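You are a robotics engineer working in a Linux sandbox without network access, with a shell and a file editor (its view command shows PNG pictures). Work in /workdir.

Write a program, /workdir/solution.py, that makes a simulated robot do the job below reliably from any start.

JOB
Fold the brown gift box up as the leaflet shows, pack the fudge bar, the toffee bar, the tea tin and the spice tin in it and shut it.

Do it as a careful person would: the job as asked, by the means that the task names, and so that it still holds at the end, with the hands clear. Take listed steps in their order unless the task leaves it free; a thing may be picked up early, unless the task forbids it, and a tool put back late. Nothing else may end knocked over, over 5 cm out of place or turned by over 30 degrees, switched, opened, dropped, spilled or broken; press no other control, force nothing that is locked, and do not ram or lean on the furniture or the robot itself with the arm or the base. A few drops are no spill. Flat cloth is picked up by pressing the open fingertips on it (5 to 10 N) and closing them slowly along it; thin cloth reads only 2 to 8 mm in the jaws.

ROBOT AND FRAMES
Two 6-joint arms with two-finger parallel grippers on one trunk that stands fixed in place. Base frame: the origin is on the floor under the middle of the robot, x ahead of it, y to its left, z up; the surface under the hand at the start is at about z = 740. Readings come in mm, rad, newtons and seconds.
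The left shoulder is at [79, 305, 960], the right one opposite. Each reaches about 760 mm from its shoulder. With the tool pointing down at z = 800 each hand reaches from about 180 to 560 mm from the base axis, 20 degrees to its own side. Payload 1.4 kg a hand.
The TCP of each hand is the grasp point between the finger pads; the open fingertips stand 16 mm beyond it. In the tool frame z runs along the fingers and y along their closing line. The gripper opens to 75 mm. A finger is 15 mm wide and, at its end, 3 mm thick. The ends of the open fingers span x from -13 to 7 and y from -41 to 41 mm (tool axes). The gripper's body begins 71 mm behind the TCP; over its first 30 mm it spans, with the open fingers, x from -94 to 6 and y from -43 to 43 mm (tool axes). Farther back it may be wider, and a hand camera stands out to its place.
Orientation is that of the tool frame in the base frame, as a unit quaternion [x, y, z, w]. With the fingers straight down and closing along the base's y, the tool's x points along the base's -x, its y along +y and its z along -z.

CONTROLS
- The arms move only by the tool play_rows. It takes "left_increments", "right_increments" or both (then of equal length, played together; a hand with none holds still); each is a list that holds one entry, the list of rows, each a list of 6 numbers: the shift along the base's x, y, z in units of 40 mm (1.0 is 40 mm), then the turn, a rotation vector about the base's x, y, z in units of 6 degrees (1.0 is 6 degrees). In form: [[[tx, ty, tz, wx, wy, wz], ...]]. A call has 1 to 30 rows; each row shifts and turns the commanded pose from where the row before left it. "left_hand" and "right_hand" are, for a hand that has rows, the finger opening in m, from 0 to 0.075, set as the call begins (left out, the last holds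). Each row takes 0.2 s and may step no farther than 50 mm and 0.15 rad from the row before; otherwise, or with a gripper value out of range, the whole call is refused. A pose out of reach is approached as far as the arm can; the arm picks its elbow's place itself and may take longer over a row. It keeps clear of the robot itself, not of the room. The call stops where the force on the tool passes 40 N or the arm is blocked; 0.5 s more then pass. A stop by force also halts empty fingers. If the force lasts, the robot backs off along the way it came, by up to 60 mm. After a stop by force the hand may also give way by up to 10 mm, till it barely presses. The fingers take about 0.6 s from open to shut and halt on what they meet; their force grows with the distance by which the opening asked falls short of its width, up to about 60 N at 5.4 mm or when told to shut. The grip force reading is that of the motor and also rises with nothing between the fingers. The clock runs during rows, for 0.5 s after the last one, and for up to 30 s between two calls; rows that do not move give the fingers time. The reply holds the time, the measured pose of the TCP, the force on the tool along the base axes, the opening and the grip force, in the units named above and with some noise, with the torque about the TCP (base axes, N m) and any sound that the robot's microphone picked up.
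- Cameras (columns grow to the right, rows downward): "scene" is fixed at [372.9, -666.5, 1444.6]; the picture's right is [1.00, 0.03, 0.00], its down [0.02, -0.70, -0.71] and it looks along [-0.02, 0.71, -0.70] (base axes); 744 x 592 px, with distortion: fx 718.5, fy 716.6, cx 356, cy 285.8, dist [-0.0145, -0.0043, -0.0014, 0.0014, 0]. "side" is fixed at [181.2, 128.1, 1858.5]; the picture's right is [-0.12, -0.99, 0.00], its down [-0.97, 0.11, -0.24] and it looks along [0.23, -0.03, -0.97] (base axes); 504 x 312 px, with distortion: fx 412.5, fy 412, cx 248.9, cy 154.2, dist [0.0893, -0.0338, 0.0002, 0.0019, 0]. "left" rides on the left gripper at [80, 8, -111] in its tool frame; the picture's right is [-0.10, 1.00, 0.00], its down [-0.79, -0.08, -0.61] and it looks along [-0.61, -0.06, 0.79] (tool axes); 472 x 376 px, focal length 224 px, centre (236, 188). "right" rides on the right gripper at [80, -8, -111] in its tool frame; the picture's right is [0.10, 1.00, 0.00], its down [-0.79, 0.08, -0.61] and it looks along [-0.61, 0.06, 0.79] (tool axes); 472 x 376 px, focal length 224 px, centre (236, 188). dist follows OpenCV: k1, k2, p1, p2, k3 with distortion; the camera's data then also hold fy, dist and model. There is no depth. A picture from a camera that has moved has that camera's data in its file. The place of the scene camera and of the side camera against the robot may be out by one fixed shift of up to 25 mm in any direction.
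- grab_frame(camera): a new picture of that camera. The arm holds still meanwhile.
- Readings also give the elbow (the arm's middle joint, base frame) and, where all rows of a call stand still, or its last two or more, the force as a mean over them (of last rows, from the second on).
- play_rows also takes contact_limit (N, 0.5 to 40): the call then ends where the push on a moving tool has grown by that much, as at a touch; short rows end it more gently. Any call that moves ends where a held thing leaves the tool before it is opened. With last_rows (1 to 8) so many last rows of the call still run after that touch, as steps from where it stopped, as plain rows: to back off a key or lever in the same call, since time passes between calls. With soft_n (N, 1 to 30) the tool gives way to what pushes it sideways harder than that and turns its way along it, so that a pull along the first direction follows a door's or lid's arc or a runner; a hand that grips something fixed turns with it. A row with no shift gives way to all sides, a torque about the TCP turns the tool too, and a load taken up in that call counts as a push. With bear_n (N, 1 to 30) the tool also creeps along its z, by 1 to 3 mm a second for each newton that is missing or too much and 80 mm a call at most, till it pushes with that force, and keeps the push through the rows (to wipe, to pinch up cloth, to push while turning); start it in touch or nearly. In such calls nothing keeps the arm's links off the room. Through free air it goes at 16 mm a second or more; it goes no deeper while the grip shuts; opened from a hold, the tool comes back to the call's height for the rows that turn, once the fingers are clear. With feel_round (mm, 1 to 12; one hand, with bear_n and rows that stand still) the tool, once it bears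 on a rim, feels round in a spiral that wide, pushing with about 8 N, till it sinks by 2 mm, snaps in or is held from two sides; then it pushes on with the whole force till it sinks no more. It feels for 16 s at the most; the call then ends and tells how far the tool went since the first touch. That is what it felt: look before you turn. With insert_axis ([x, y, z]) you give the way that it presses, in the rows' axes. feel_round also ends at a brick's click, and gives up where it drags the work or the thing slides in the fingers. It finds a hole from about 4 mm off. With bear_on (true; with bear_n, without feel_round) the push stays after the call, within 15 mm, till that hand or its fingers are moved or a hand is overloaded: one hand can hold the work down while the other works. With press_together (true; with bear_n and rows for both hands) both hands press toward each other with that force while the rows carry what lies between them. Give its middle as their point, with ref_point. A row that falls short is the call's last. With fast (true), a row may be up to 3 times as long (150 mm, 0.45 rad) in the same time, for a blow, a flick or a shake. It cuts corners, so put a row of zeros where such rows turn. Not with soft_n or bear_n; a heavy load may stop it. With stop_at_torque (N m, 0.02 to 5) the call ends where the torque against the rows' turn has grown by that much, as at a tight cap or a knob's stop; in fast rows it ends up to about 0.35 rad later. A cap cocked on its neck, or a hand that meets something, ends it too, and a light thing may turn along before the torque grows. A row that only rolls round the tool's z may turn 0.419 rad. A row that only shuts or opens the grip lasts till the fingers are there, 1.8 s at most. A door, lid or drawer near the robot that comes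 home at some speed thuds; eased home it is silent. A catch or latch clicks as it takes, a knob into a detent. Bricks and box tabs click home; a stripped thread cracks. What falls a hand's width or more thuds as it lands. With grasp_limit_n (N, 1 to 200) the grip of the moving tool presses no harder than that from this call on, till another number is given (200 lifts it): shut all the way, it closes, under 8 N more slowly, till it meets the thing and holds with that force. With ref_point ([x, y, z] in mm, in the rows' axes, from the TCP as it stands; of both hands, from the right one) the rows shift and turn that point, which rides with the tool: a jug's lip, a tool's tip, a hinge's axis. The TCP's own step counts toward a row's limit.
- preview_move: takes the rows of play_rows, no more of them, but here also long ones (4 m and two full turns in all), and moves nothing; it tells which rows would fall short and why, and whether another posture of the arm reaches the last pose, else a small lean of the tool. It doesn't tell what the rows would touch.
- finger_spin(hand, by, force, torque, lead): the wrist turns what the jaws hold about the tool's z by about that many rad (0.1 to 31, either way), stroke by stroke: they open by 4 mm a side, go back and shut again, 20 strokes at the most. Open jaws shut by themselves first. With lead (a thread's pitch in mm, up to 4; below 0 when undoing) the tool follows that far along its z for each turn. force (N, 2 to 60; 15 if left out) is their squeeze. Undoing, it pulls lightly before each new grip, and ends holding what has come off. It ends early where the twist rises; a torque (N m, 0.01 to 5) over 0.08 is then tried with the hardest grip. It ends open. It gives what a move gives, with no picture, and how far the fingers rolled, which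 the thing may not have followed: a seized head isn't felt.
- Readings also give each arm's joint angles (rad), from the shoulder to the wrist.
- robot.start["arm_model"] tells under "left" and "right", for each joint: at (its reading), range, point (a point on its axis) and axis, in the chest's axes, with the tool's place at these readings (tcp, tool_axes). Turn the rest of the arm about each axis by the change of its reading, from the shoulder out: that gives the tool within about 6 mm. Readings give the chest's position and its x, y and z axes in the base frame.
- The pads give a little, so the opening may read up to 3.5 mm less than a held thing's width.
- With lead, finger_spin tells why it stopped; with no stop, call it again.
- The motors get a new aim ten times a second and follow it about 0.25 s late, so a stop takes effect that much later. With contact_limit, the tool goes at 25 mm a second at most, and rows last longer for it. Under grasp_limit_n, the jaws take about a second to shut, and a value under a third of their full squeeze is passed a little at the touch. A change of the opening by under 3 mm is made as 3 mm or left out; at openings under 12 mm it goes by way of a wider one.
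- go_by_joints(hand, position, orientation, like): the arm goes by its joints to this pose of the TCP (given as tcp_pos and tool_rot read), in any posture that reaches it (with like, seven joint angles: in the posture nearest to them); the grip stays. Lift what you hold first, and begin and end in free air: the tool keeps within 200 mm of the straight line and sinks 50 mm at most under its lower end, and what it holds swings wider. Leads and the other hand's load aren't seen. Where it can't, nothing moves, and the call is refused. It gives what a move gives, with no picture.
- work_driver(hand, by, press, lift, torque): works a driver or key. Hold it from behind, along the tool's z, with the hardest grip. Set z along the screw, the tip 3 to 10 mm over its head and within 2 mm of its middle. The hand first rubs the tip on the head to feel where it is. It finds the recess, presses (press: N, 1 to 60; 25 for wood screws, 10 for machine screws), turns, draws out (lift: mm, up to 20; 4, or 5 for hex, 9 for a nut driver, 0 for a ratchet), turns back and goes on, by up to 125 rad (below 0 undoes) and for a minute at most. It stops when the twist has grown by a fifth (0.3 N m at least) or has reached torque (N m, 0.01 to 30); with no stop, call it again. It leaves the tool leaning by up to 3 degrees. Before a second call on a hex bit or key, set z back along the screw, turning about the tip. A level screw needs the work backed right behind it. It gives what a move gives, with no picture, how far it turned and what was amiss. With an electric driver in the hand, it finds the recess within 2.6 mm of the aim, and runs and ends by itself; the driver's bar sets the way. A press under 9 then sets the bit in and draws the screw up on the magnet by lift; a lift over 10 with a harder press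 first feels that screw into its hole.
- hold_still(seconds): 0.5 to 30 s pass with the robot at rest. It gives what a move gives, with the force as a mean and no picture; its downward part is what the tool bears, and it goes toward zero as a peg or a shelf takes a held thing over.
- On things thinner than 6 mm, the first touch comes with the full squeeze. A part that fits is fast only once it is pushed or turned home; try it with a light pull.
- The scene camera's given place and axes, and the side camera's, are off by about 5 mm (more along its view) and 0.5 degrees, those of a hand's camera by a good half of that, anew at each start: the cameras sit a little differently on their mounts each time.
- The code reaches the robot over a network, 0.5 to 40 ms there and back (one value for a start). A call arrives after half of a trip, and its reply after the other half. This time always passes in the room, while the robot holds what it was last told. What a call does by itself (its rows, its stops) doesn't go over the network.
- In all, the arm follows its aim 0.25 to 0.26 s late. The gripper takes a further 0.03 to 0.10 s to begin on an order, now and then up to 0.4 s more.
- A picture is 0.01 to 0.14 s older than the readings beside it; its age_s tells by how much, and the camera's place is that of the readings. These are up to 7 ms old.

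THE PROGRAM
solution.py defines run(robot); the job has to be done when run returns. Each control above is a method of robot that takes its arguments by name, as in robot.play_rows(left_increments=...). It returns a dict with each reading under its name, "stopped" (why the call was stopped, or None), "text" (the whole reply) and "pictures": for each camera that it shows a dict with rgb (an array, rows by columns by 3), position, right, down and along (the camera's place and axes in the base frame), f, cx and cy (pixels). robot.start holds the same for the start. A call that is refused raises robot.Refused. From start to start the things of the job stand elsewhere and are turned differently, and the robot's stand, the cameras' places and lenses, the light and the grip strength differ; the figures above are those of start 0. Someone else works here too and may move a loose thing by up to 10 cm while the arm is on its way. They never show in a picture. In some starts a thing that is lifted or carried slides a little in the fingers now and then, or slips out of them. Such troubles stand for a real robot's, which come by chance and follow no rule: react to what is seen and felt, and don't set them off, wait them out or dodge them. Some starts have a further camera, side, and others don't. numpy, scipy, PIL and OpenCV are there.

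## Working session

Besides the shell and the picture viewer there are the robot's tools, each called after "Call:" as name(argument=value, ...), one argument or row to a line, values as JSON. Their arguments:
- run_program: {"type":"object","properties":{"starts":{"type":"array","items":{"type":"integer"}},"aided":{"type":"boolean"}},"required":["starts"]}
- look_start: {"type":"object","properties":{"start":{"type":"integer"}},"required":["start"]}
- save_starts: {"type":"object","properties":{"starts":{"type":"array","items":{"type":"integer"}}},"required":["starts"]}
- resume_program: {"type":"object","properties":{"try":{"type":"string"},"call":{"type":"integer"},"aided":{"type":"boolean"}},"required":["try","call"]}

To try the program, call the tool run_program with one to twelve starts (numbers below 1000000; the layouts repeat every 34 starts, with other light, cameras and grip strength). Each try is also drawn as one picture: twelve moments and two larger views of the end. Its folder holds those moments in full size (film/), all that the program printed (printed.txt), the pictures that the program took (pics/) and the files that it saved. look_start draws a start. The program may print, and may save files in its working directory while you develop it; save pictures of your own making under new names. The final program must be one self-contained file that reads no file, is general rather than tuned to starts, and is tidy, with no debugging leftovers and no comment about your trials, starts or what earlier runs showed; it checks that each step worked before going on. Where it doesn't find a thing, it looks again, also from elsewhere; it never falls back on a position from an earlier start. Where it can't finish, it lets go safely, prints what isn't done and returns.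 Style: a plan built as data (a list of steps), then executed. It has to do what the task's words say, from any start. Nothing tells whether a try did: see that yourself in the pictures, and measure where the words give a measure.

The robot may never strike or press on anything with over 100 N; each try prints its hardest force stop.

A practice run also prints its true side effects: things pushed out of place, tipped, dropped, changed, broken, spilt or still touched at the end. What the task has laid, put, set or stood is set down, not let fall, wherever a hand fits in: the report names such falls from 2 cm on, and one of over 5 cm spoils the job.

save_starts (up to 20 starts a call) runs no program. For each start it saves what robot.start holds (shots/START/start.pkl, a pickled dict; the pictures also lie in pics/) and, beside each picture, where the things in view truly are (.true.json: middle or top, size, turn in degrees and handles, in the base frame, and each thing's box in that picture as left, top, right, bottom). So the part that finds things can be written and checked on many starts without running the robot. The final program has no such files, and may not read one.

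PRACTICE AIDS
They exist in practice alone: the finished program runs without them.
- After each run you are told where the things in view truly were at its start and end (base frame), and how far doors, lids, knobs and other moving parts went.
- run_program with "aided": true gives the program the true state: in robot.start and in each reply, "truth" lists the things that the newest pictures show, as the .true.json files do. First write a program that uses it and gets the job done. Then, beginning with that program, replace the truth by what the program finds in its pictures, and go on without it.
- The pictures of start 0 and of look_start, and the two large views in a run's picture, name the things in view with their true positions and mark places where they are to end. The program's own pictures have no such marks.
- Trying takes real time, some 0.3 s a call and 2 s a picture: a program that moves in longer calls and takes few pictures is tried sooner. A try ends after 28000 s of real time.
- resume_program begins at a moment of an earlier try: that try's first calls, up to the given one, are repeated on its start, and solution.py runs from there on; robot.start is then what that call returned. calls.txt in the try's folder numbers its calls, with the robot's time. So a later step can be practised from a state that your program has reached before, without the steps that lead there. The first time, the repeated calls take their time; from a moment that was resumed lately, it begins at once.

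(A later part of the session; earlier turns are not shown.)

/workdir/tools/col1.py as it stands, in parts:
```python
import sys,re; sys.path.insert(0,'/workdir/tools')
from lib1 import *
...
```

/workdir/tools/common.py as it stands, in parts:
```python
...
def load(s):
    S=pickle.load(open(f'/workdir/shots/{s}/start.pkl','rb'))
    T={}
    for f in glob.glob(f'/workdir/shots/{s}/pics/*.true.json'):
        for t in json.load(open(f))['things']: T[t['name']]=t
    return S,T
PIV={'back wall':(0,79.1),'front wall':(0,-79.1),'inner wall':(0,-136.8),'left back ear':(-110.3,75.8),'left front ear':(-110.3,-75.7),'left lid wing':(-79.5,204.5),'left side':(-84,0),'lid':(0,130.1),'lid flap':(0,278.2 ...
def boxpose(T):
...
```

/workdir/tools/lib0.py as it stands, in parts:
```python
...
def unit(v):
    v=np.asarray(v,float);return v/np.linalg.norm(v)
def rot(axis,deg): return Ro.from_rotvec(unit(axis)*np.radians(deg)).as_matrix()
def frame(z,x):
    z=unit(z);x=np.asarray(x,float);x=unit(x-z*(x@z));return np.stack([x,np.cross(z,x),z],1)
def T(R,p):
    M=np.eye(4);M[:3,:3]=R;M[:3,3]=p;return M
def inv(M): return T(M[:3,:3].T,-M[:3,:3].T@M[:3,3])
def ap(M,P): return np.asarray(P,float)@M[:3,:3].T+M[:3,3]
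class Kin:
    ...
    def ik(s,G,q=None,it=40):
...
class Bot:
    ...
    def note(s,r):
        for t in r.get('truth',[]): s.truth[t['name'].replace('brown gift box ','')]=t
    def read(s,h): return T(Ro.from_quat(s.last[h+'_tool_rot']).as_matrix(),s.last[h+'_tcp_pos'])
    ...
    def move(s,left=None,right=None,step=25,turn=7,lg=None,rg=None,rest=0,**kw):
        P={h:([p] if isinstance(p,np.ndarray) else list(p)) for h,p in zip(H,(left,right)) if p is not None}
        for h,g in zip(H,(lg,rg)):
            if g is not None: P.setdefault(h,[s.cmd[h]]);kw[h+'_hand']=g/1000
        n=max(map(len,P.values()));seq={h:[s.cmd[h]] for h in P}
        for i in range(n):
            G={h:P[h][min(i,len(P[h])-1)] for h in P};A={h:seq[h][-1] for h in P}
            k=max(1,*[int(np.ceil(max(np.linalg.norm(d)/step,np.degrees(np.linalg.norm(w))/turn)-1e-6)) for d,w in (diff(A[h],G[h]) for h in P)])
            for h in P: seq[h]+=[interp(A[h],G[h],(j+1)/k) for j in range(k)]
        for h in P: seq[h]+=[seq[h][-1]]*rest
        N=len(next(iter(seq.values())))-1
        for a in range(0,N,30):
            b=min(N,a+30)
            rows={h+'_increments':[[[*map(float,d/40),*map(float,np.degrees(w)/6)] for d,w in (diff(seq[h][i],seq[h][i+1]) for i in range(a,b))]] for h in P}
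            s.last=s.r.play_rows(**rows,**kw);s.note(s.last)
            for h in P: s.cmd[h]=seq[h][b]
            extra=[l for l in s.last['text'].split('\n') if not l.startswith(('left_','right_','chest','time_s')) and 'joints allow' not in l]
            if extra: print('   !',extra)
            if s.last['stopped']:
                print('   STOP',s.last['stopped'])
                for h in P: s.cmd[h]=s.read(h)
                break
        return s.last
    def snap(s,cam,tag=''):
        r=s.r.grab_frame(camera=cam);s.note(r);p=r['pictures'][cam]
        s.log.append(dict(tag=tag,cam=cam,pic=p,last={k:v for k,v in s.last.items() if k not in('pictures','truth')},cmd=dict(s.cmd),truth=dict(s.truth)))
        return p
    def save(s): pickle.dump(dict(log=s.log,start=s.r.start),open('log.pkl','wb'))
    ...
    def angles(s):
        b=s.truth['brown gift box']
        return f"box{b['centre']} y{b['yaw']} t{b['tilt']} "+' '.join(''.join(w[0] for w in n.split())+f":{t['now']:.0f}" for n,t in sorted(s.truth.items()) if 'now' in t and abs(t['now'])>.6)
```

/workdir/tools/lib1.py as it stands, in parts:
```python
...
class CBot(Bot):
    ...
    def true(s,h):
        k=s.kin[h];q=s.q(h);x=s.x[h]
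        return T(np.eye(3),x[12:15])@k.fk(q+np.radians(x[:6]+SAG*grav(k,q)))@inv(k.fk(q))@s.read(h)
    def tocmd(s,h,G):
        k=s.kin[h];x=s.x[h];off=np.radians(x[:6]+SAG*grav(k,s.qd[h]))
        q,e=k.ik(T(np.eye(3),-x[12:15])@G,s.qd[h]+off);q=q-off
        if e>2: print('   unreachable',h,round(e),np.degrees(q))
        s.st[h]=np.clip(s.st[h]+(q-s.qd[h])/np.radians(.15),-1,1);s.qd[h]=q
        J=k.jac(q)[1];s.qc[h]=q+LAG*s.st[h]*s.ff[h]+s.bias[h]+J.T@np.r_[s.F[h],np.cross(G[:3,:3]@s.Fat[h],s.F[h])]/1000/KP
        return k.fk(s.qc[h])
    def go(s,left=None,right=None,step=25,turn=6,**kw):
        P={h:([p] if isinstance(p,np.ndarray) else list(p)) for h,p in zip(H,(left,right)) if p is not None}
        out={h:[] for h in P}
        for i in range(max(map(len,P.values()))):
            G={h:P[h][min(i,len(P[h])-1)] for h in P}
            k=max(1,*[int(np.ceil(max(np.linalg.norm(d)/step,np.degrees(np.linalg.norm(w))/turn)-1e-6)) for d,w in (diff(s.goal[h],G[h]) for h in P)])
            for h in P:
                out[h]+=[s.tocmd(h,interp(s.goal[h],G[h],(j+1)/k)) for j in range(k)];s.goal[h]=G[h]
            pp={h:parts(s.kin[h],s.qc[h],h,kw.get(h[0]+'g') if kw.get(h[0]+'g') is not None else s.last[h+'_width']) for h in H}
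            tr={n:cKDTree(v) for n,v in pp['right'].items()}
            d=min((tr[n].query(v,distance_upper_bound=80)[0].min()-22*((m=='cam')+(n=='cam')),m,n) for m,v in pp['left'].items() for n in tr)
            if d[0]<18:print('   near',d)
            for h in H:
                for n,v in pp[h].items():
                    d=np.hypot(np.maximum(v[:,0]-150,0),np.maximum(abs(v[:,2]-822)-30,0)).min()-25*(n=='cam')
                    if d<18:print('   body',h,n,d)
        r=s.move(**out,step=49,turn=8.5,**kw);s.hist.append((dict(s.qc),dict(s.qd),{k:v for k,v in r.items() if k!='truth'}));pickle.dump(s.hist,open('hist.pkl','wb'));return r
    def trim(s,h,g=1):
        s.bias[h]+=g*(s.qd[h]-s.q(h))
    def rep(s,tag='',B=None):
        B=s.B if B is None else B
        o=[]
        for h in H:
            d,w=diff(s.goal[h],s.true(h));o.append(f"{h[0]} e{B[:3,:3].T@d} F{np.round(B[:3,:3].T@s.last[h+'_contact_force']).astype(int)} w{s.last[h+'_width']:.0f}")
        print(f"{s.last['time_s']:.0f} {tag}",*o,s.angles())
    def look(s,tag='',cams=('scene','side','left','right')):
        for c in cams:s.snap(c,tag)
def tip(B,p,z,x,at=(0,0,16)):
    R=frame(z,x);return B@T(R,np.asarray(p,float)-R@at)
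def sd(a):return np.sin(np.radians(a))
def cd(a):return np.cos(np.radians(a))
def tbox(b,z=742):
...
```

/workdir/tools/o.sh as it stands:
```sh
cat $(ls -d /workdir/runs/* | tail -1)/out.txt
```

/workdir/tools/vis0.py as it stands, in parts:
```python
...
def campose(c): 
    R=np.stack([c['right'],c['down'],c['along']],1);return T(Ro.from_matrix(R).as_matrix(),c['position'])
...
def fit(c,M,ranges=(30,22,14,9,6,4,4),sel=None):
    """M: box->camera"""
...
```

```bash
cd /workdir && sed -i "s/'chest','time_s'))/'chest','time_s','stops so'))/" tools/lib0.py
cat > solution.py <<'E'
import sys; sys.path.insert(0,'/workdir/tools')
from lib1 import *
def run(robot):
    b=CBot(robot,'/workdir/runs/004_start32/cal.pkl')
    b.B=B0=tbox(b,742.5)
    SG=np.sign(frame([0,0,-1],[0,-1,0])[0,1])
    dr=lambda B,Z:tip(B,[0,50,Z],[0,0,-1],[1,.7,0])
    b.go(tip(b.B,[0,-250,150],[0,0,-1],[1,0,0]),dr(B0,60));b.go(right=dr(B0,15));b.trim('right');b.go(right=dr(B0,2),step=4)
    b.F['right']=np.array([0,0,-8.]);b.go(right=dr(B0,2))
    B1=T(rot([0,0,1],135),[420,0,742.5]);b.go(right=dr(B1,2),turn=4);b.rep();b.F['right']*=0;b.go(right=dr(B1,50));b.look(cams=['scene']);b.rep()
    b.B=tbox(b,742.5)
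    inn=lambda X,Z,t,w:tip(b.B,[X,0,Z],[sd(t),0,-cd(t)],[0,-1,0],(-1,-w/2*SG,16))
    b.go(right=tip(b.B,[-100,150,120],[1,-1,-1.5],[1,0,0]),rg=0);b.go(inn(64,60,-2,75))
    def rp(tag):
        M=inv(b.B)@b.true('left');w=b.last['left_width']
        print(tag,ap(M,[-1,w/2*SG,16]),w,np.round(b.B[:3,:3].T@b.last.get('left_mean force',b.last['left_contact_force']),1),b.angles())
    for k in range(1):
        a0=b.truth['right side']['now'];X=84+51.4*cd(a0)+2.7*sd(a0)-70
        b.go(inn(X,15,-2,75),step=10);b.trim('left');b.look(cams=['scene'])
        b.go(inn(X,2.7,-2,75),step=3)
        b.F['left']=np.array([0,0,-22.]);b.Fat['left']=np.array([-1,-22*SG,16]);b.go(inn(X,2.7,-2,75))
        b.go(inn(X,2.7,-2 if k==0 else 0,72),lg=0,grasp_limit_n=15,rest=2)
        w=b.last['left_width'];b.Fat['left']=np.array([-1,-w/2*SG,16])
        b.go(inn(X,2.7,22,w-6),turn=3);rp('pry')
        b.move(lg=75);b.F['left']*=0;b.go(inn(X,8,22,75));b.go(inn(X+30,45,0,75));rp('free')
        b.B=tbox(b,742.5)
    hold=lambda z:tip(b.B,[-35,50,z],[.1,-1,-1],[1,0,0])
    def sc(X,Z,t):return tip(b.B,[X,-30,Z],[-sd(t),.15,-cd(t)],[0,-1,0],(-1,0,16))
    b.go(sc(150,50,50),hold(50),lg=0);b.go(sc(150,10,50),hold(15));b.trim('left');b.trim('right');b.go(sc(142,5,50),hold(4),step=3)
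    b.F['right']=np.array([0,0,-20.]);b.go(right=hold(4));b.rep()
    b.go(sc(115,5,50),step=5,rest=2);rp('in')
    b.go(sc(110,25,45),step=5,rest=2);rp('in')
    for A in (70,90,110,130,150,170):
        a0=b.truth['right side']['now']
        b.go([sc(84+43*cd(a)+5*sd(a),max(4.5,43*sd(a)-4*cd(a)),45) for a in np.linspace(a0-5,A,7)],step=8,rest=3);rp(f'A{A}')
        b.go([sc(84+40*cd(a)+5*sd(a),max(4.5,40*sd(a)-4*cd(a)),45) for a in np.linspace(A,A*.45-20,7)],step=12,rest=3);rp('rel')
        b.note(robot.hold_still(seconds=10 if A==110 else 1));print(b.angles())
    b.look(cams=['scene']);b.note(robot.hold_still(seconds=20));print(b.angles())
    b.save()
E
```

```text
(no output)
```

Call:
run_program(
  starts=[32],
  aided=true,
)

```text
start 32: the program ran to its end; ended at 122 s after 44 calls; force stops 0; side effects: none; picture: runs/019_start32/film.png
truly, at the start (base frame, mm): brown gift box middle [392.0, 22.0, 741.0], turned 170.0 degrees; fudge bar middle [337.0, 372.0, 751.0], turned -130.0 degrees; brown gift box inside top [392.0, 20.0, 743.0], turned 170.0 degrees; toffee bar middle [591.0, -284.0, 751.0], turned 40.0 degrees; tea tin middle [390.0, 271.0, 751.0], turned 16.0 degrees; spice tin middle [385.0, -361.0, 751.0], turned 137.0 degrees; brown gift box right front ear middle [302.0, 144.0, 741.0], turned to -0.0 degrees (shut 90.0, open 0.0); brown gift box right side middle [284.0, 41.0, 741.0], turned to -0.0 degrees (shut 90.0, open 0.0); brown gift box front wall middle [410.0, 125.0, 741.0], turned to -0.0 degrees (shut 90.0, open 0.0); brown gift box wall top middle [415.0, 154.0, 741.0], turned to -0.0 degrees (shut 90.0, open 0.0); brown gift box inner wall middle [420.0, 182.0, 741.0], turned to -0.0 degrees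 (shut 90.0, open 0.0); brown gift box right lid wing middle [259.0, -165.0, 741.0], turned to 0.0 degrees (shut 90.0, open 0.0); brown gift box lid middle [357.0, -179.0, 741.0], turned to 0.0 degrees (shut 90.0, open 0.0); brown gift box right back ear middle [266.0, -62.0, 741.0], turned to 0.0 degrees (shut 90.0, open 0.0); brown gift box back wall middle [374.0, -81.0, 741.0], turned to -0.0 degrees (shut 90.0, open 0.0); brown gift box lid flap middle [341.0, -273.0, 741.0], turned to 0.0 degrees (shut 90.0, open 0.0)
truly, at the end (base frame, mm): brown gift box middle [390.0, 22.0, 742.0], turned 170.0 degrees; fudge bar middle [337.0, 372.0, 751.0], turned -130.0 degrees; brown gift box inside top [389.0, 20.0, 743.0], turned 170.0 degrees; toffee bar middle [591.0, -284.0, 751.0], turned 40.0 degrees; tea tin middle [390.0, 271.0, 751.0], turned 16.0 degrees; spice tin middle [385.0, -361.0, 751.0], turned 137.0 degrees; brown gift box right lid wing middle [255.0, -165.0, 742.0], turned to 0.0 degrees (shut 90.0, open 0.0); brown gift box lid middle [354.0, -179.0, 741.0], turned to 0.0 degrees (shut 90.0, open 0.0); brown gift box back wall middle [371.0, -81.0, 742.0], turned to -0.0 degrees (shut 90.0, open 0.0); brown gift box right back ear middle [264.0, -62.0, 746.0], turned to 0.0 degrees (shut 90.0, open 0.0); brown gift box right front ear middle [301.0, 144.0, 746.0], turned to 0.0 degrees (shut 90.0, open 0.0); brown gift box lid flap middle [337.0, -273.0, 741.0], turned to 0.0 degrees (shut 90.0, open 0.0); brown gift box right side middle [282.0, 41.0, 746.0], turned to 10.0 degrees (shut 90.0, open 0.0); brown gift box left lid wing middle [450.0, -200.0, 742.0], turned to 0.0 degrees (shut 90.0, open 0.0); brown gift box left back ear middle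 [479.0, -100.0, 742.0], turned to 0.0 degrees (shut 90.0, open 0.0); brown gift box front wall middle [408.0, 125.0, 742.0], turned to 0.0 degrees (shut 90.0, open 0.0)
truly, parts that move: brown gift box right front ear turns from 90 (shut) to 0 (open) degrees: -0 at the start, -0 to -0 on the way, 0 at the end; brown gift box right side turns from 90 (shut) to 0 (open) degrees: -0 at the start, -0 to 10 on the way, 10 at the end; brown gift box front wall turns from 90 (shut) to 0 (open) degrees: -0 at the start, -0 to -0 on the way, 0 at the end; brown gift box wall top turns from 90 (shut) to 0 (open) degrees: -0 at the start, -0 to -0 on the way, 0 at the end; brown gift box inner wall turns from 90 (shut) to 0 (open) degrees: -0 at the start, -0 to -0 on the way, 0 at the end; brown gift box right lid wing turns from 90 (shut) to 0 (open) degrees: 0 at the start, 0 to 0 on the way, 0 at the end; brown gift box lid turns from 90 (shut) to 0 (open) degrees: 0 at the start, 0 to 0 on the way, 0 at the end; brown gift box right back ear turns from 90 (shut) to 0 (open) degrees: 0 at the start, 0 to 0 on the way, 0 at the end
```

```bash
cd /workdir && sh tools/o.sh
```

```text
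10  l e[-1.5 -1.3 -1.5] F[4 1 0] w75 r e[-11.   -4.3  -0.6] F[-1 -1  5] w75 box[392.0, 22.0, 741.0] y170.0 t0 
11  l e[-1.5 -1.3 -1.5] F[ 5  1 -1] w75 r e[-2.6  0.  -0.4] F[ 0  0 -2] w75 box[391.0, 21.0, 742.0] y170.0 t0 
   unreachable right 19 [ 8.5 66.7 39.6 85.7 53.8  6.3]
   unreachable right 126 [ 5.8 71.4 29.3 85.7 50.5 -0.1]
pry [119.7  -0.6  19.3] 51.2 [-2.2  0.5 15.2] box[390.0, 21.0, 741.0] y170.0 t0 rs:10
free [169.2  -0.6  44.4] 74.6 [-4.4  4.6 -2.5] box[390.0, 22.0, 742.0] y170.0 t0 rs:10
   unreachable right 29 [ 6.8 69.2 36.6 85.6 48.9  2.7]
   body left finger 0.0
   body left body 0.0
   body left motor 0.0
   body left cam 15.273431993287865
   ! ["left hand out of reach, approached as far as the arm can: row 2 (row 2: the arm would meet the robot's body; short by 3.0 mm and 0.052 rad)"]
   body left finger 7.0853927501826774
   body left body 0.0
   body left motor 0.0
   body left cam 7.034427154361822
   body left j5 17.006617142214168
   body left finger 0.0
   body left body 3.6654627800675144
   body left cam 6.91814515975193
   body right cam -6.7144764633486425
   body left body 3.6654627800675144
   body left cam 6.91814515975193
   body right cam -25.0
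34  l e[ 18.5 -75.4 126.5] F[1 0 0] w0 r e[ 86.5 109.8  72.9] F[1 0 2] w0 box[390.0, 22.0, 742.0] y170.0 t0 rs:10
   body left body 4.945060081532574
   body left cam 10.211130007289398
   body right cam -25.0
in [ 156.3 -107.4  124.3] 0.0 [ 1.2 -2.1 -0.9] box[390.0, 22.0, 742.0] y170.0 t0 rs:10
   body left body 1.57735253154844
   body left cam 10.160229591573284
   body right cam -25.0
in [ 149.8 -100.8  118. ] 0.0 [ 1.9 -0.8 -0.5] box[390.0, 22.0, 742.0] y170.0 t0 rs:10
   body left finger 16.100490947830846
   body left body 0.0
   body left cam 6.880642827357747
   body right cam -25.0
   body left finger 17.609204307769986
   body left body 0.0
   body left cam 8.245656049723948
   body right cam -25.0
   body left body 0.710298649627792
   body left cam 9.627402479691455
   body right cam -25.0
   body left body 1.5667933017297173
   body left cam 8.820815339265891
   body right cam -25.0
   body left body 2.413244562033924
   body left cam 10.237616426926479
   body right cam -25.0
   body left body 3.078555379067688
   body left cam 11.623222705464855
   body right cam -25.0
   body left body 4.690156201306564
   body left cam 12.877852814563767
   body right cam -25.0
A70 [147.2 -98.7 120.9] 0.0 [ 1.3 -2.4 -1.1] box[390.0, 22.0, 742.0] y170.0 t0 rs:10
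   body left body 2.849971436734336
   body left cam 11.906988100927379
   body right cam -25.0
   body left body 2.256458052027346
   body left cam 12.356830401617344
   body right cam -25.0
   body left body 1.9541247735440948
   body left cam 11.436626621326809
   body right cam -25.0
   body left body 1.4817314827774908
   body left cam 10.441358272681327
   body right cam -25.0
   body left body 0.8297447714249984
   body left cam 9.384171718501875
   body right cam -25.0
   body left finger 17.771739279594186
   body left body 0.0
   body left cam 8.257674252653374
   body right cam -25.0
   body left finger 16.61631820866357
   body left body 0.0
   body left cam 6.677878197936138
   body right cam -25.0
rel [ 153.8 -104.3  121.9] 0.0 [-1.1  0.3  1.4] box[390.0, 22.0, 742.0] y170.0 t0 rs:10
box[390.0, 22.0, 742.0] y170.0 t0 rs:10
   body left finger 16.228581040396257
   body left body 0.0
   body left cam 7.276164563910129
   body right cam -25.0
   body left body 0.14807178433829904
   body left cam 9.123532273384967
   body right cam -25.0
   body left body 1.436816765106962
   body left cam 9.19178668642553
   body right cam -25.0
   body left body 2.3555437955393472
   body left cam 10.134914737955114
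   body right cam -25.0
   body left body 3.2992759064297874
   body left cam 11.933594463303507
   body right cam -25.0
   body left body 4.82046566936026
   body left cam 13.47385598108145
   body right cam -25.0
   body left body 4.902316946927585
   body left cam 14.619428926285124
   body right cam -25.0
A90 [140.1 -96.6 118.7] 0.0 [ 2.  -2.3 -0.8] box[390.0, 22.0, 742.0] y170.0 t0 rs:10
   body left body 3.920297382345211
   body left cam 13.662435312324803
   body right cam -25.0
   body left body 4.388032827057714
   body left cam 13.709578564871322
   body right cam -25.0
   body left body 2.835909428578147
   body left cam 12.912720974376839
   body right cam -25.0
   body left body 2.1230010953473766
   body left cam 11.889487607466208
   body right cam -25.0
   body left body 1.6402432793743174
   body left cam 10.73805936117526
   body right cam -25.0
   body left body 0.9093563143209167
   body left cam 9.495925059480783
   body right cam -25.0
   body left finger 17.682598786051013
   body left body 0.0
   body left cam 8.15795065372697
   body right cam -25.0
rel [ 152.5 -104.5  122.2] 0.0 [-1.5  2.1  1. ] box[390.0, 22.0, 742.0] y170.0 t0 rs:10
box[390.0, 22.0, 742.0] y170.0 t0 rs:10
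   body left finger 16.09812371918899
   body left body 0.0
   body left cam 6.87713220319597
   body right cam -25.0
   body left body 0.5917064304789089
   body left cam 9.778553046342381
   body right cam -25.0
   body left body 1.775816724411584
   body left cam 9.138223886480773
   body right cam -25.0
   body left body 2.985243098090905
   body left cam 11.42981693809952
   body right cam -25.0
   body left body 4.805889313026
   body left cam 13.398175882595076
   body right cam -25.0
   body left body 4.181252818591929
   body left cam 14.706166257583341
   body right cam -25.0
   body left body 4.11147420478369
   body left cam 14.90481142911564
   body right cam -25.0
A110 [132.9 -94.1 116.4] 0.0 [ 1.5 -2.  -0.5] box[390.0, 22.0, 742.0] y170.0 t0 rs:10
   body left body 3.220776451749352
   body left cam 14.357591813903937
   body right cam -25.0
   body left body 5.453982830717223
   body left cam 15.18200606521168
   body right cam -25.0
   body left body 4.751603085534157
   body left cam 14.550784983195399
   body right cam -25.0
   body left body 3.29649605868004
   body left cam 13.137360313343493
   body right cam -25.0
   body left body 2.1565976212979194
   body left cam 11.985508916520303
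   body right cam -25.0
   body left body 1.599849623924115
   body left cam 10.652577032879094
   body right cam -25.0
   body left body 0.706826989738147
   body left cam 9.197770045858647
   body right cam -25.0
rel [ 150.6 -103.8  124. ] 0.0 [-0.8  2.7  0.3] box[390.0, 22.0, 742.0] y170.0 t0 rs:10
box[390.0, 22.0, 742.0] y170.0 t0 rs:10
   body left finger 16.097133245704264
   body left body 0.0
   body left cam 6.880319451282844
   body right cam -25.0
   body left body 0.6915749350719511
   body left cam 9.800735027754513
   body right cam -25.0
   body left body 2.2990446790620354
   body left cam 10.039278155119746
   body right cam -25.0
   body left body 4.183767182769462
   body left cam 12.622049096719934
   body right cam -25.0
   body left body 5.46127087767772
   body left cam 14.603992064139405
   body right cam -25.0
   body left body 4.204934367641158
   body left cam 14.884286860043623
   body right cam -25.0
   body left body 3.6380437270282266
   body left cam 14.873143536048495
   body right cam -25.0
A130 [126.3 -92.1 113.6] 0.0 [ 1.7 -2.2 -0.3] box[390.0, 22.0, 742.0] y170.0 t0 rs:10
   body left body 1.212989275904395
   body left cam 14.0055719201764
   body right cam -25.0
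   body left body 4.793906577349893
   body left cam 15.478669535895513
   body right cam -25.0
   body left body 5.27634603992135
   body left cam 15.277113589569922
   body right cam -25.0
   body left body 4.732837442139385
   body left cam 14.609676152666061
   body right cam -25.0
   body left body 3.171231252617533
   body left cam 13.075457676536644
   body right cam -25.0
   body left body 2.075160766292356
   body left cam 11.73382897583565
   body right cam -25.0
   body left body 1.3437793986337283
   body left cam 10.178477270722624
   body right cam -25.0
rel [ 149.8 -104.6  124. ] 0.0 [-0.7  3.2  0.5] box[390.0, 22.0, 742.0] y170.0 t0 rs:10
box[390.0, 22.0, 742.0] y170.0 t0 rs:10
   body left finger 16.097456273639967
   body left body 0.0
   body left cam 6.881204166295902
   body right cam -25.0
   body left body 1.01368011096884
   body left cam 9.854313473311777
   body right cam -25.0
   body left body 2.745440438705714
   body left cam 10.899780894489709
   body right cam -25.0
   body left body 4.841634885868302
   body left cam 13.637620261632733
   body right cam -25.0
   body left body 3.723481611183211
   body left cam 14.642142332026879
   body right cam -25.0
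   body left body 3.260880906223346
   body left cam 14.976331470441508
   body right cam -25.0
   body left body 4.39545175334394
   body left cam 13.64048179343262
   body right cam -25.0
A150 [120.4 -89.6 108.5] 0.0 [ 2.3 -1.9 -0.1] box[390.0, 22.0, 742.0] y170.0 t0 rs:10
   body left body 1.9979588881001462
   body left cam 12.351647369989713
   body right cam -25.0
   body left body 2.890340389156453
   body left cam 14.933470243381983
   body right cam -25.0
   body left body 4.881236776076742
   body left cam 15.469559454447179
   body right cam -25.0
   body left body 5.312953743007824
   body left cam 15.258568038790699
   body right cam -25.0
   body left body 4.7830187593915525
   body left cam 14.45743551125247
   body right cam -25.0
   body left body 2.562340586926034
   body left cam 12.712762371132158
   body right cam -25.0
   body left body 1.8263622119158072
   body left cam 11.109220703291612
   body right cam -25.0
rel [ 147.  -103.2  124.4] 0.0 [-0.9  2.8  0.6] box[390.0, 22.0, 742.0] y170.0 t0 rs:10
box[390.0, 22.0, 742.0] y170.0 t0 rs:10
   body left finger 16.098214053062158
   body left body 0.0
   body left cam 6.881810266068783
   body right cam -25.0
   body left body 1.4165621784129494
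   body left cam 9.85899624295621
   body right cam -25.0
   body left body 3.1418613227058287
   body left cam 11.740479479477358
   body right cam -25.0
   body left body 5.350392968118723
   body left cam 14.534133153478024
   body right cam -25.0
   body left body 3.470192780014713
   body left cam 15.003453719332406
   body right cam -25.0
   body left body 4.381728001449543
   body left cam 14.249424264412369
   body right cam -25.0
   body left body 2.934596023140064
   body left motor 13.665039824379537
   body left cam 11.172903314065877
   body right cam -25.0
A170 [116.1 -87.2 103.6] 0.0 [ 2.7 -1.5  0.1] box[390.0, 22.0, 742.0] y170.0 t0 rs:10
   body left body 1.3013522720602693
   body left motor 14.518742449229793
   body left cam 9.824691842169152
   body right cam -25.0
   body left body 3.5306272253838586
   body left cam 13.446502253591156
   body right cam -25.0
   body left body 2.8895104649122625
   body left cam 14.975587917161207
   body right cam -25.0
   body left body 4.678609353267708
   body left cam 15.482746658006562
   body right cam -25.0
   body left body 5.246895461284571
   body left cam 15.101975955230152
   body right cam -25.0
   body left body 5.274163061096488
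   body left cam 13.770532137052669
   body right cam -25.0
   body left body 2.1618517593097977
   body left cam 12.01611511698195
   body right cam -25.0
rel [ 145.4 -103.6  125.2] 0.0 [-0.9  2.3  0.1] box[390.0, 22.0, 742.0] y170.0 t0 rs:10
box[390.0, 22.0, 742.0] y170.0 t0 rs:10
box[390.0, 22.0, 742.0] y170.0 t0 rs:10
```

```bash
cd /workdir && python - <<'E'
import re
s=open('tools/lib0.py').read()
s=s.replace("            if extra: print('   !',extra)\n","            if extra: print('   !',extra)\n            if 'out of reach' in s.last['text']: s.save();raise SystemError('short')\n")
open('tools/lib0.py','w').write(s)
s=open('tools/lib1.py').read()
s=s.replace("print('   unreachable',h,round(e),np.degrees(q))","s.warn('unreachable',h,round(e),np.degrees(q))").replace("print('   near',d)","s.warn('near',d)").replace("print('   body',h,n,d)","s.warn('body',h,n,round(d))")
s=s.replace("    def trim(s,h,g=1):","""    def warn(s,*a):
        f=sys._getframe()
        while f.f_code.co_name!='run':f=f.f_back
        W=s.__dict__.setdefault('W',set())
        if (f.f_lineno,a[0]) not in W:W.add((f.f_lineno,a[0]));print('   WARN line',f.f_lineno,*a)
    def trim(s,h,g=1):""")
open('tools/lib1.py','w').write(s)
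E
cat > tools/dry.py <<'E'
"""dry run of solution.py with a kinematic fake robot: python dry.py start"""
import sys,os;sys.path[:0]=['/workdir/tools','/workdir']
from lib0 import *
from common import load
class Fake:
    class Refused(Exception):pass
    def __init__(s,n):
        s.start,Tr=load(n);s.start['truth']=list(Tr.values());s.st={k:v for k,v in s.start.items() if k!='pictures'};s.st['text']='';s.st['stopped']=None
        s.k={h:Kin(s.start['arm_model'][h],np.array(s.start['chest position'])) for h in H}
        s.c={h:T(Ro.from_quat(s.st[h+'_tool_rot']).as_matrix(),s.st[h+'_tcp_pos']) for h in H}
    def play_rows(s,**kw):
        s.st=dict(s.st)
        for h in H:
            q=np.array(s.st[h+'_joint angles'])[Kin.IDX]
            for r in kw.get(h+'_increments',[[]])[0]:
                s.c[h]=T(Ro.from_rotvec(np.radians(r[3:])*6).as_matrix()@s.c[h][:3,:3],s.c[h][:3,3]+np.array(r[:3])*40);q,e=s.k[h].ik(s.c[h],q);n=len(kw[h+'_increments'][0])
            s.st[h+'_joint angles']=list(np.insert(q,2,0));s.st[h+'_tcp_pos']=list(s.c[h][:3,3]);s.st[h+'_tool_rot']=list(Ro.from_matrix(s.c[h][:3,:3]).as_quat())
            if h+'_hand' in kw:s.st[h+'_width']=66 if kw.get('grasp_limit_n') in(15,) else kw[h+'_hand']*1000
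        s.st['time_s']+=.2*n+.5
        return s.st
    def hold_still(s,seconds):return s.st
    def grab_frame(s,camera):return dict(pictures=s.start['pictures'],truth=s.start['truth'])
if __name__=='__main__':
    os.chdir('/workdir/tmp');import solution;solution.run(Fake(int(sys.argv[1])));sys.stdout.flush();sys.stdout=sys.__stdout__
    print(''.join(l for l in open('out.txt') if 'WARN' in l)[:1500])
E
cat > solution.py <<'E'
import sys; sys.path.insert(0,'/workdir/tools')
from lib1 import *
def run(robot):
    b=CBot(robot,'/workdir/runs/004_start32/cal.pkl')
    b.B=B0=tbox(b,742.5)
    b.go(tip(b.B,[0,-250,150],[0,0,-1],[1,0,0]))
    for name,z,x,w,F in(('vert open',[0,0,-1],[1,.7,0],75,15),('pitch open',[-.5,-.35,-1],[1,.7,0],75,10),('pitch shut',[-.5,-.35,-1],[1,.7,0],0,10),('vert shut',[0,0,-1],[1,.7,0],0,10),('roll shut',[0,-.6,-1],[1,0,0],0,10)):
        dr=lambda Y,Z:tip(B0,[0,Y,Z],z,x,(5,0,16))
        b.go(right=dr(50,40),rg=w);b.go(right=dr(50,15));b.trim('right');b.go(right=dr(50,2),step=4)
        b.F['right']=np.array([0,0,-F*1.]);b.go(right=dr(50,2))
        for Y in(80,20):
            b.go(right=dr(Y,2),step=6);print(name,Y,ap(inv(B0)@b.true('right'),[5,0,16]),B0[:3,:3].T@b.last['right_contact_force'],b.angles())
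        b.F['right']*=0;b.go(right=dr(20,30))
E
python tools/dry.py 32
```

```text
(no output)
```

Call:
run_program(
  starts=[32],
  aided=true,
)

```text
start 32: the program ran to its end; ended at 54 s after 36 calls; force stops 0; side effects: none; picture: runs/020_start32/film.png
truly, at the start (base frame, mm): brown gift box middle [392.0, 22.0, 741.0], turned 170.0 degrees; fudge bar middle [337.0, 372.0, 751.0], turned -130.0 degrees; brown gift box inside top [392.0, 20.0, 743.0], turned 170.0 degrees; toffee bar middle [591.0, -284.0, 751.0], turned 40.0 degrees; tea tin middle [390.0, 271.0, 751.0], turned 16.0 degrees; spice tin middle [385.0, -361.0, 751.0], turned 137.0 degrees; brown gift box right front ear middle [302.0, 144.0, 741.0], turned to -0.0 degrees (shut 90.0, open 0.0); brown gift box right side middle [284.0, 41.0, 741.0], turned to -0.0 degrees (shut 90.0, open 0.0); brown gift box front wall middle [410.0, 125.0, 741.0], turned to -0.0 degrees (shut 90.0, open 0.0); brown gift box wall top middle [415.0, 154.0, 741.0], turned to -0.0 degrees (shut 90.0, open 0.0); brown gift box inner wall middle [420.0, 182.0, 741.0], turned to -0.0 degrees (shut 90.0, open 0.0); brown gift box right lid wing middle [259.0, -165.0, 741.0], turned to 0.0 degrees (shut 90.0, open 0.0); brown gift box lid middle [357.0, -179.0, 741.0], turned to 0.0 degrees (shut 90.0, open 0.0); brown gift box right back ear middle [266.0, -62.0, 741.0], turned to 0.0 degrees (shut 90.0, open 0.0); brown gift box back wall middle [374.0, -81.0, 741.0], turned to -0.0 degrees (shut 90.0, open 0.0); brown gift box lid flap middle [341.0, -273.0, 741.0], turned to 0.0 degrees (shut 90.0, open 0.0)
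truly, at the end (base frame, mm): brown gift box middle [400.0, 36.0, 742.0], turned 170.0 degrees; fudge bar middle [337.0, 372.0, 751.0], turned -130.0 degrees; brown gift box inside top [400.0, 34.0, 743.0], turned 170.0 degrees; toffee bar middle [591.0, -284.0, 751.0], turned 40.0 degrees; tea tin middle [390.0, 271.0, 751.0], turned 16.0 degrees; spice tin middle [385.0, -361.0, 751.0], turned 137.0 degrees; brown gift box back wall middle [381.0, -67.0, 741.0], turned to -0.0 degrees (shut 90.0, open 0.0); brown gift box right side middle [292.0, 56.0, 742.0], turned to 0.0 degrees (shut 90.0, open 0.0); brown gift box left side middle [508.0, 17.0, 742.0], turned to 0.0 degrees (shut 90.0, open 0.0); brown gift box right back ear middle [274.0, -47.0, 742.0], turned to 0.1 degrees (shut 90.0, open 0.0); brown gift box left back ear middle [489.0, -86.0, 742.0], turned to 0.0 degrees (shut 90.0, open 0.0); brown gift box front wall middle [419.0, 139.0, 742.0], turned to 0.1 degrees (shut 90.0, open 0.0); brown gift box lid middle [364.0, -165.0, 741.0], turned to 0.0 degrees (shut 90.0, open 0.0); brown gift box inner wall middle [429.0, 196.0, 742.0], turned to -0.0 degrees (shut 90.0, open 0.0); brown gift box wall top middle [424.0, 168.0, 742.0], turned to 0.0 degrees (shut 90.0, open 0.0); brown gift box right front ear middle [311.0, 159.0, 742.0], turned to 0.0 degrees (shut 90.0, open 0.0)
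truly, parts that move: brown gift box right front ear turns from 90 (shut) to 0 (open) degrees: -0 at the start, -0 to -0 on the way, 0 at the end; brown gift box right side turns from 90 (shut) to 0 (open) degrees: -0 at the start, -0 to -0 on the way, 0 at the end; brown gift box front wall turns from 90 (shut) to 0 (open) degrees: -0 at the start, -0 to 0.1 on the way, 0.1 at the end; brown gift box wall top turns from 90 (shut) to 0 (open) degrees: -0 at the start, -0 to -0 on the way, 0 at the end; brown gift box inner wall turns from 90 (shut) to 0 (open) degrees: -0 at the start, -0 to -0 on the way, -0 at the end; brown gift box right lid wing turns from 90 (shut) to 0 (open) degrees: 0 at the start, 0 to 0 on the way, 0 at the end; brown gift box lid turns from 90 (shut) to 0 (open) degrees: 0 at the start, 0 to 0 on the way, 0 at the end; brown gift box right back ear turns from 90 (shut) to 0 (open) degrees: 0 at the start, 0 to 0.1 on the way, 0.1 at the end
```

```bash
cd /workdir && sh tools/o.sh | head -30
```

```text
vert open 80 [-1.  60.4  0.9] [-1.2 -7.5  9.5] box[392.0, 17.0, 741.0] y170.0 t0 
vert open 20 [ 2.5 53.7  2.1] [ 0.5  7.8 13.7] box[392.0, 17.0, 741.0] y170.0 t0 
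pitch open 80 [ 2.9 67.7  2. ] [-1.6 -4.6  4.7] box[392.0, 14.0, 741.0] y170.0 t0 
pitch open 20 [ 5.3 50.6  1.8] [ 3.7 11.7 21.6] box[395.0, 25.0, 741.0] y170.0 t0 
pitch shut 80 [ 2.6 65.1  0.8] [-0.5 -5.1  3.7] box[393.0, 18.0, 741.0] y170.0 t0 
pitch shut 20 [ 5.2 61.2 -0.6] [ 5.3  9.9 21.1] box[393.0, 17.0, 741.0] y170.0 t0 
vert shut 80 [-0.9 57.6  0.2] [-3.3 -6.7  7.8] box[395.0, 18.0, 741.0] y170.0 t0 
vert shut 20 [ 1.8 51.3  0.5] [ 0.9  7.2 10.3] box[395.0, 18.0, 741.0] y170.0 t0 
roll shut 80 [ 0.7 71.6 -0.7] [-1.1 -6.2  6.1] box[392.0, 7.0, 741.0] y170.0 t0 
roll shut 20 [ 0.6 41.5 -1.7] [ 2.6  8.1 17.3] box[399.0, 31.0, 741.0] y170.0 t0 
```

```bash
cd /workdir
cat > tools/calrun.py <<'E'
from lib1 import *
import os
def calrun(robot):
    """truth-based calibration, cached per start"""
    key='/workdir/tmp/cal_%d_%d.pkl'%tuple(np.round(np.array(robot.start['left_tcp_pos'][:2])*10))
    b=Bot(robot)
    if os.path.exists(key):return key,b
    B=tbox(b,740);D=[];home=dict(b.cmd)
    park={h:T(frame([0,0,-1],[-1,-.5*g,0]),[300,g*430,960]) for h,g in zip(H,(1,-1))}
    b.move(**park,step=45)
    for h,g in zip(H,(1,-1)):
        k=b.kin[h];base=np.array([60,300*g,740.]);q=b.q(h)
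        c=min((ap(B,[0,Y,0]) for Y in range(-40,130,20)),key=lambda p:abs(np.linalg.norm(p-base)-430));r=unit(c-base);t=np.cross([0,0,1],r)
        for out,side,spin,dist in[(15,0,0,230),(15,25,-50,230),(40,20,-90,220),(20,-20,-70,230),(45,-15,0,230),(20,-25,60,220),(40,0,95,230),(20,20,60,200)]:
            R=frame(r*np.tan(np.radians(out))+t*np.tan(np.radians(side))-[0,0,1],-r)@rot([0,0,1],spin)
            G=T(R,c-R@(np.array([80,0,-111])+dist*np.array([-sd(15),0,cd(15)])));G[2,3]=max(G[2,3],830)
            qq,e=k.ik(G,q)
            if e>1:continue
            q=qq;b.move(**{h:G},step=45,turn=8,rest=1);p=b.snap(h);C=campose(p)
            M,inf=fit(p,inv(C)@B) if not hasattr(robot,'k') else (inv(C)@B,dict(n=99,of=99))
            print(h,inf['n'],inf['of'],end='; ')
            if inf['n']>50:D.append((h,{n:v for n,v in b.last.items() if n!='truth'},C,B@inv(M)))
        b.move(**{h:park[h]},step=45,turn=8)
    if hasattr(robot,'k'):key='/workdir/tmp/fake.pkl'
    pickle.dump(D,open(key,'wb'));return key,b
def cbot(robot):
    key,b0=calrun(robot);st=robot.start
    class R:
        start={**b0.last,'arm_model':st['arm_model'],'truth':st['truth']}
        def __getattr__(s,n):return getattr(robot,n)
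    b=CBot(R(),key);b.cmd=b0.cmd;b.B=tbox(b,740);print(b.x);return b
E
cat > solution.py <<'E'
import sys; sys.path.insert(0,'/workdir/tools')
from calrun import *
def run(robot):
    b=cbot(robot);FL=T(rot([0,0,1],180),[0,0,0]);b.B=b.B@FL
    SG=np.sign(frame([0,0,-1],[0,-1,0])[0,1])
    inn=lambda X,Z,t,w:tip(b.B,[X,0,Z],[sd(t),0,-cd(t)],[0,-1,0],(-1,-w/2*SG,16))
    hold=lambda z:tip(b.B,[-20,60,z],[-.3,-1,-1],[1,0,0])
    b.go(right=hold(80),rg=0);b.go(inn(64,60,-2,75))
    def rp(tag):
        M=inv(b.B)@b.true('left');w=b.last['left_width']
        print(tag,ap(M,[-1,w/2*SG,16]),w,np.round(b.B[:3,:3].T@b.last.get('left_mean force',b.last['left_contact_force']),1),b.angles())
    X=65
    b.go(inn(X,15,-2,75),step=10);b.trim('left');b.look(cams=['scene'])
    b.go(inn(X,2.7,-2,75),step=3)
    b.F['left']=np.array([0,0,-22.]);b.Fat['left']=np.array([-1,-22*SG,16]);b.go(inn(X,2.7,-2,75))
    b.go(inn(X,2.7,-2,72),lg=0,grasp_limit_n=15,rest=2);rp('shut')
    w=b.last['left_width'];b.Fat['left']=np.array([-1,-w/2*SG,16])
    b.go(inn(X,2.7,18,w-4),turn=3);rp('pry')
    b.move(lg=75);b.F['left']*=0;b.go(inn(X,8,18,75));b.go(inn(X+30,45,0,75));rp('free')
    b.B=tbox(b,740)@FL
    def sc(X,Z,t):return tip(b.B,[X,-30,Z],[-sd(t),.15,-cd(t)],[0,-1,0],(-1,0,16))
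    b.go(sc(150,50,50),hold(50),lg=0);b.go(sc(150,10,50),hold(15));b.trim('left');b.trim('right');b.go(sc(142,4,50),hold(4),step=3)
    b.F['right']=np.array([0,0,-18.]);b.go(right=hold(4));b.rep()
    b.go(sc(115,4,50),step=5,rest=2);rp('in')
    b.go(sc(110,25,45),step=5,rest=2);rp('in')
    for A in (70,90,110,130,150,170):
        a0=b.truth['left side']['now']
        b.go([sc(84+43*cd(a)+5*sd(a),max(4.5,43*sd(a)-4*cd(a)),45) for a in np.linspace(a0-5,A,7)],step=8,rest=3);rp(f'A{A}')
        b.go([sc(84+40*cd(a)+5*sd(a),max(4.5,40*sd(a)-4*cd(a)),45) for a in np.linspace(A,A*.45-20,7)],step=12,rest=3);rp('rel')
    b.look(cams=['scene']);b.note(robot.hold_still(seconds=20));print(b.angles())
    b.save()
E
python tools/dry.py 13 | tail -n 8
```

```text
right 99 99;    ! ['']
right 99 99;    ! ['']
right 99 99;    ! ['']
right 99 99;    ! ['']
right 99 99;    ! ['']
right 99 99;    ! ['']
   WARN line 18 near (np.float64(0.4966205061602279), 'j5', 'finger')
```

```bash
cd /workdir && sed -i "s/s.st\['text'\]=''/s.st['text']='time_s'/" tools/dry.py && sed -i 's/b.go(right=hold(80),rg=0)/b.go(right=tip(b.B,[-60,120,90],[-.3,-1,-1],[1,0,0]),rg=0)/' solution.py && python tools/dry.py 13 | tail -n 8
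```

```text
left 99 99; left 99 99; left 99 99; left 99 99; left 99 99; left 99 99; left 99 99; left 99 99; right 99 99; right 99 99; right 99 99; right 99 99; right 99 99; right 99 99; right 99 99; right 99 99; 
```

Call:
run_program(
  starts=[13],
  aided=true,
)

```text
start 13: the program ran to its end; ended at 142 s after 66 calls; force stops 0; side effects: giftbox is still touched; picture: runs/021_start13/film.png
truly, at the start (base frame, mm): brown gift box middle [456.0, 40.0, 741.0], turned -44.0 degrees; fudge bar middle [650.0, 379.0, 751.0], turned 25.0 degrees; brown gift box inside top [457.0, 41.0, 743.0], turned -44.0 degrees; toffee bar middle [365.0, -286.0, 751.0], turned 74.0 degrees; tea tin middle [437.0, 303.0, 751.0], turned -140.0 degrees; spice tin middle [550.0, -225.0, 751.0], turned 171.0 degrees; brown gift box inner wall middle [343.0, -77.0, 741.0], turned to -0.0 degrees (shut 90.0, open 0.0); brown gift box wall top middle [363.0, -57.0, 741.0], turned to -0.0 degrees (shut 90.0, open 0.0); brown gift box front wall middle [383.0, -36.0, 741.0], turned to -0.0 degrees (shut 90.0, open 0.0); brown gift box right front ear middle [462.0, -112.0, 741.0], turned to -0.0 degrees (shut 90.0, open 0.0); brown gift box left front ear middle [304.0, 40.0, 741.0], turned to -0.0 degrees (shut 90.0, open 0.0); brown gift box left side middle [377.0, 116.0, 741.0], turned to -0.0 degrees (shut 90.0, open 0.0); brown gift box right side middle [535.0, -36.0, 741.0], turned to -0.0 degrees (shut 90.0, open 0.0); brown gift box left back ear middle [449.0, 191.0, 741.0], turned to 0.0 degrees (shut 90.0, open 0.0); brown gift box back wall middle [528.0, 115.0, 741.0], turned to -0.0 degrees (shut 90.0, open 0.0); brown gift box left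 lid wing middle [528.0, 258.0, 741.0], turned to 0.0 degrees (shut 90.0, open 0.0)
truly, at the end (base frame, mm): brown gift box middle [460.0, 47.0, 741.0], turned -44.0 degrees; fudge bar middle [650.0, 379.0, 751.0], turned 25.0 degrees; brown gift box inside top [461.0, 48.0, 743.0], turned -44.0 degrees; toffee bar middle [365.0, -286.0, 751.0], turned 74.0 degrees; tea tin middle [437.0, 303.0, 751.0], turned -140.0 degrees; spice tin middle [550.0, -225.0, 751.0], turned 171.0 degrees; brown gift box front wall middle [387.0, -28.0, 742.0], turned to 0.0 degrees (shut 90.0, open 0.0); brown gift box left side middle [382.0, 123.0, 741.0], turned to -0.0 degrees (shut 90.0, open 0.0); brown gift box wall top middle [367.0, -49.0, 742.0], turned to -0.0 degrees (shut 90.0, open 0.0); brown gift box left back ear middle [455.0, 198.0, 742.0], turned to 0.0 degrees (shut 90.0, open 0.0); brown gift box right front ear middle [465.0, -105.0, 742.0], turned to 0.0 degrees (shut 90.0, open 0.0); brown gift box inner wall middle [347.0, -69.0, 742.0], turned to -0.0 degrees (shut 90.0, open 0.0); brown gift box right side middle [539.0, -30.0, 742.0], turned to 0.0 degrees (shut 90.0, open 0.0); brown gift box left front ear middle [308.0, 48.0, 742.0], turned to 0.0 degrees (shut 90.0, open 0.0); brown gift box back wall middle [533.0, 121.0, 741.0], turned to 0.0 degrees (shut 90.0, open 0.0); brown gift box left lid wing middle [534.0, 264.0, 742.0], turned to 0.0 degrees (shut 90.0, open 0.0)
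truly, parts that move: brown gift box inner wall turns from 90 (shut) to 0 (open) degrees: -0 at the start, -0 to -0 on the way, -0 at the end; brown gift box wall top turns from 90 (shut) to 0 (open) degrees: -0 at the start, -0 to -0 on the way, -0 at the end; brown gift box front wall turns from 90 (shut) to 0 (open) degrees: -0 at the start, -0 to -0 on the way, 0 at the end; brown gift box right front ear turns from 90 (shut) to 0 (open) degrees: -0 at the start, -0 to -0 on the way, 0 at the end; brown gift box left front ear turns from 90 (shut) to 0 (open) degrees: -0 at the start, -0 to -0 on the way, 0 at the end; brown gift box left side turns from 90 (shut) to 0 (open) degrees: -0 at the start, -0 to 0.7 on the way, -0 at the end; brown gift box right side turns from 90 (shut) to 0 (open) degrees: -0 at the start, -0 to -0 on the way, 0 at the end; brown gift box left back ear turns from 90 (shut) to 0 (open) degrees: 0 at the start, 0 to 0 on the way, 0 at the end
left 99 99; left 99 99; left 99 99; left 99 99; left 99 99; left 99 99; left 99 99; left 99 99; right 99 99; right 99 99; right 99 99; right 99 99; right 99 99; right 99 99; right 99 99; right 99 99;
```

```bash
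cd /workdir && sh tools/o.sh | head -30
```

```text
{'left': array([ 0. , -1. , -0.4,  0. ,  0. ,  0. ,  0. ,  0.1, -0. ,  0. , -0. , -0. ,  0.6, -0.4, -2.6]), 'right': array([-0. , -1.1, -0.4,  0. , -0. , -0. , -0. ,  0.2, -0. ,  0. , -0. , -0. ,  0.6,  0.5, -2.8])}
shut [136.2   4.1  -0.1] 69.0 [ 4.   1.2 22.8] box[455.0, 40.0, 741.0] y-44.0 t0 ls:1
pry [106.7   4.1  13.1] 39.4 [-2.   0.9 18.2] box[454.0, 41.0, 741.0] y-44.0 t0 
free [169.3  -0.7  45. ] 75.0 [-5.   1.  -1.8] box[453.0, 42.0, 742.0] y-44.0 t0 
73  l e[-0.1  0.5 -1. ] F[ 1 -1  2] w0 r e[ 1.1 -8.2  6.3] F[ 2  4 21] w0 box[459.0, 46.0, 741.0] y-44.0 t0 
in [133.6 -28.4   2.6] 0.0 [20.4  3.1 15.5] box[459.0, 46.0, 741.0] y-44.0 t0 
in [115.  -31.4  22.1] 0.0 [ 0.2 -0.3 -2.5] box[460.0, 46.0, 741.0] y-44.0 t0 
A70 [104.2 -29.7  40.6] 0.0 [ 0.6 -0.3 -3.1] box[460.0, 46.0, 741.0] y-44.0 t0 
rel [125.9 -26.5   6. ] 0.0 [0.1 0.4 4.1] box[460.0, 46.0, 741.0] y-44.0 t0 
A90 [ 91.3 -29.1  41.7] 0.0 [2.5 0.5 1.9] box[460.0, 46.0, 741.0] y-44.0 t0 
rel [126.9 -27.    8.6] 0.0 [-0.9  0.7  2.4] box[460.0, 46.0, 741.0] y-44.0 t0 
A110 [ 76.2 -28.1  42.2] 0.0 [2.6 0.4 1.9] box[460.0, 46.0, 741.0] y-44.0 t0 
rel [126.3 -27.4  14.7] 0.0 [-0.8  0.4  2.4] box[460.0, 46.0, 741.0] y-44.0 t0 
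A130 [ 62.2 -28.7  36.5] 0.0 [ 2.3 -0.2  1.7] box[460.0, 46.0, 741.0] y-44.0 t0 
rel [122.  -26.9  20.3] 0.0 [-0.5  0.9  2.3] box[460.0, 46.0, 741.0] y-44.0 t0 
A150 [ 51.  -28.2  25.5] 0.0 [2.6 0.3 2.7] box[460.0, 46.0, 741.0] y-44.0 t0 
rel [119.2 -26.6  25.6] 0.0 [-0.4  0.2  2.9] box[460.0, 46.0, 741.0] y-44.0 t0 
A170 [ 44.9 -29.4  12.6] 0.0 [2.2 0.1 2.2] box[460.0, 46.0, 741.0] y-44.0 t0 
rel [113.4 -28.2  30.3] 0.0 [-0.6  0.1  2.1] box[460.0, 46.0, 741.0] y-44.0 t0 
box[460.0, 47.0, 741.0] y-44.0 t0 
```

```bash
cd /workdir && sed -i "s/not hasattr(robot,'k')/type(robot).__name__!='Fake'/; s/if hasattr(robot,'k')/if type(robot).__name__=='Fake'/" tools/calrun.py && sed -i "s/^    b.B=tbox(b,740)@FL$/    b.B=tbox(b,740)@FL;assert type(robot).__name__=='Fake' or b.truth['left side']['now']>5/" solution.py && python tools/dry.py 13 | tail -n 3 | cut -c1-100
```

```text
left 99 99; left 99 99; left 99 99; left 99 99; left 99 99; left 99 99; left 99 99; left 99 99; righ
```

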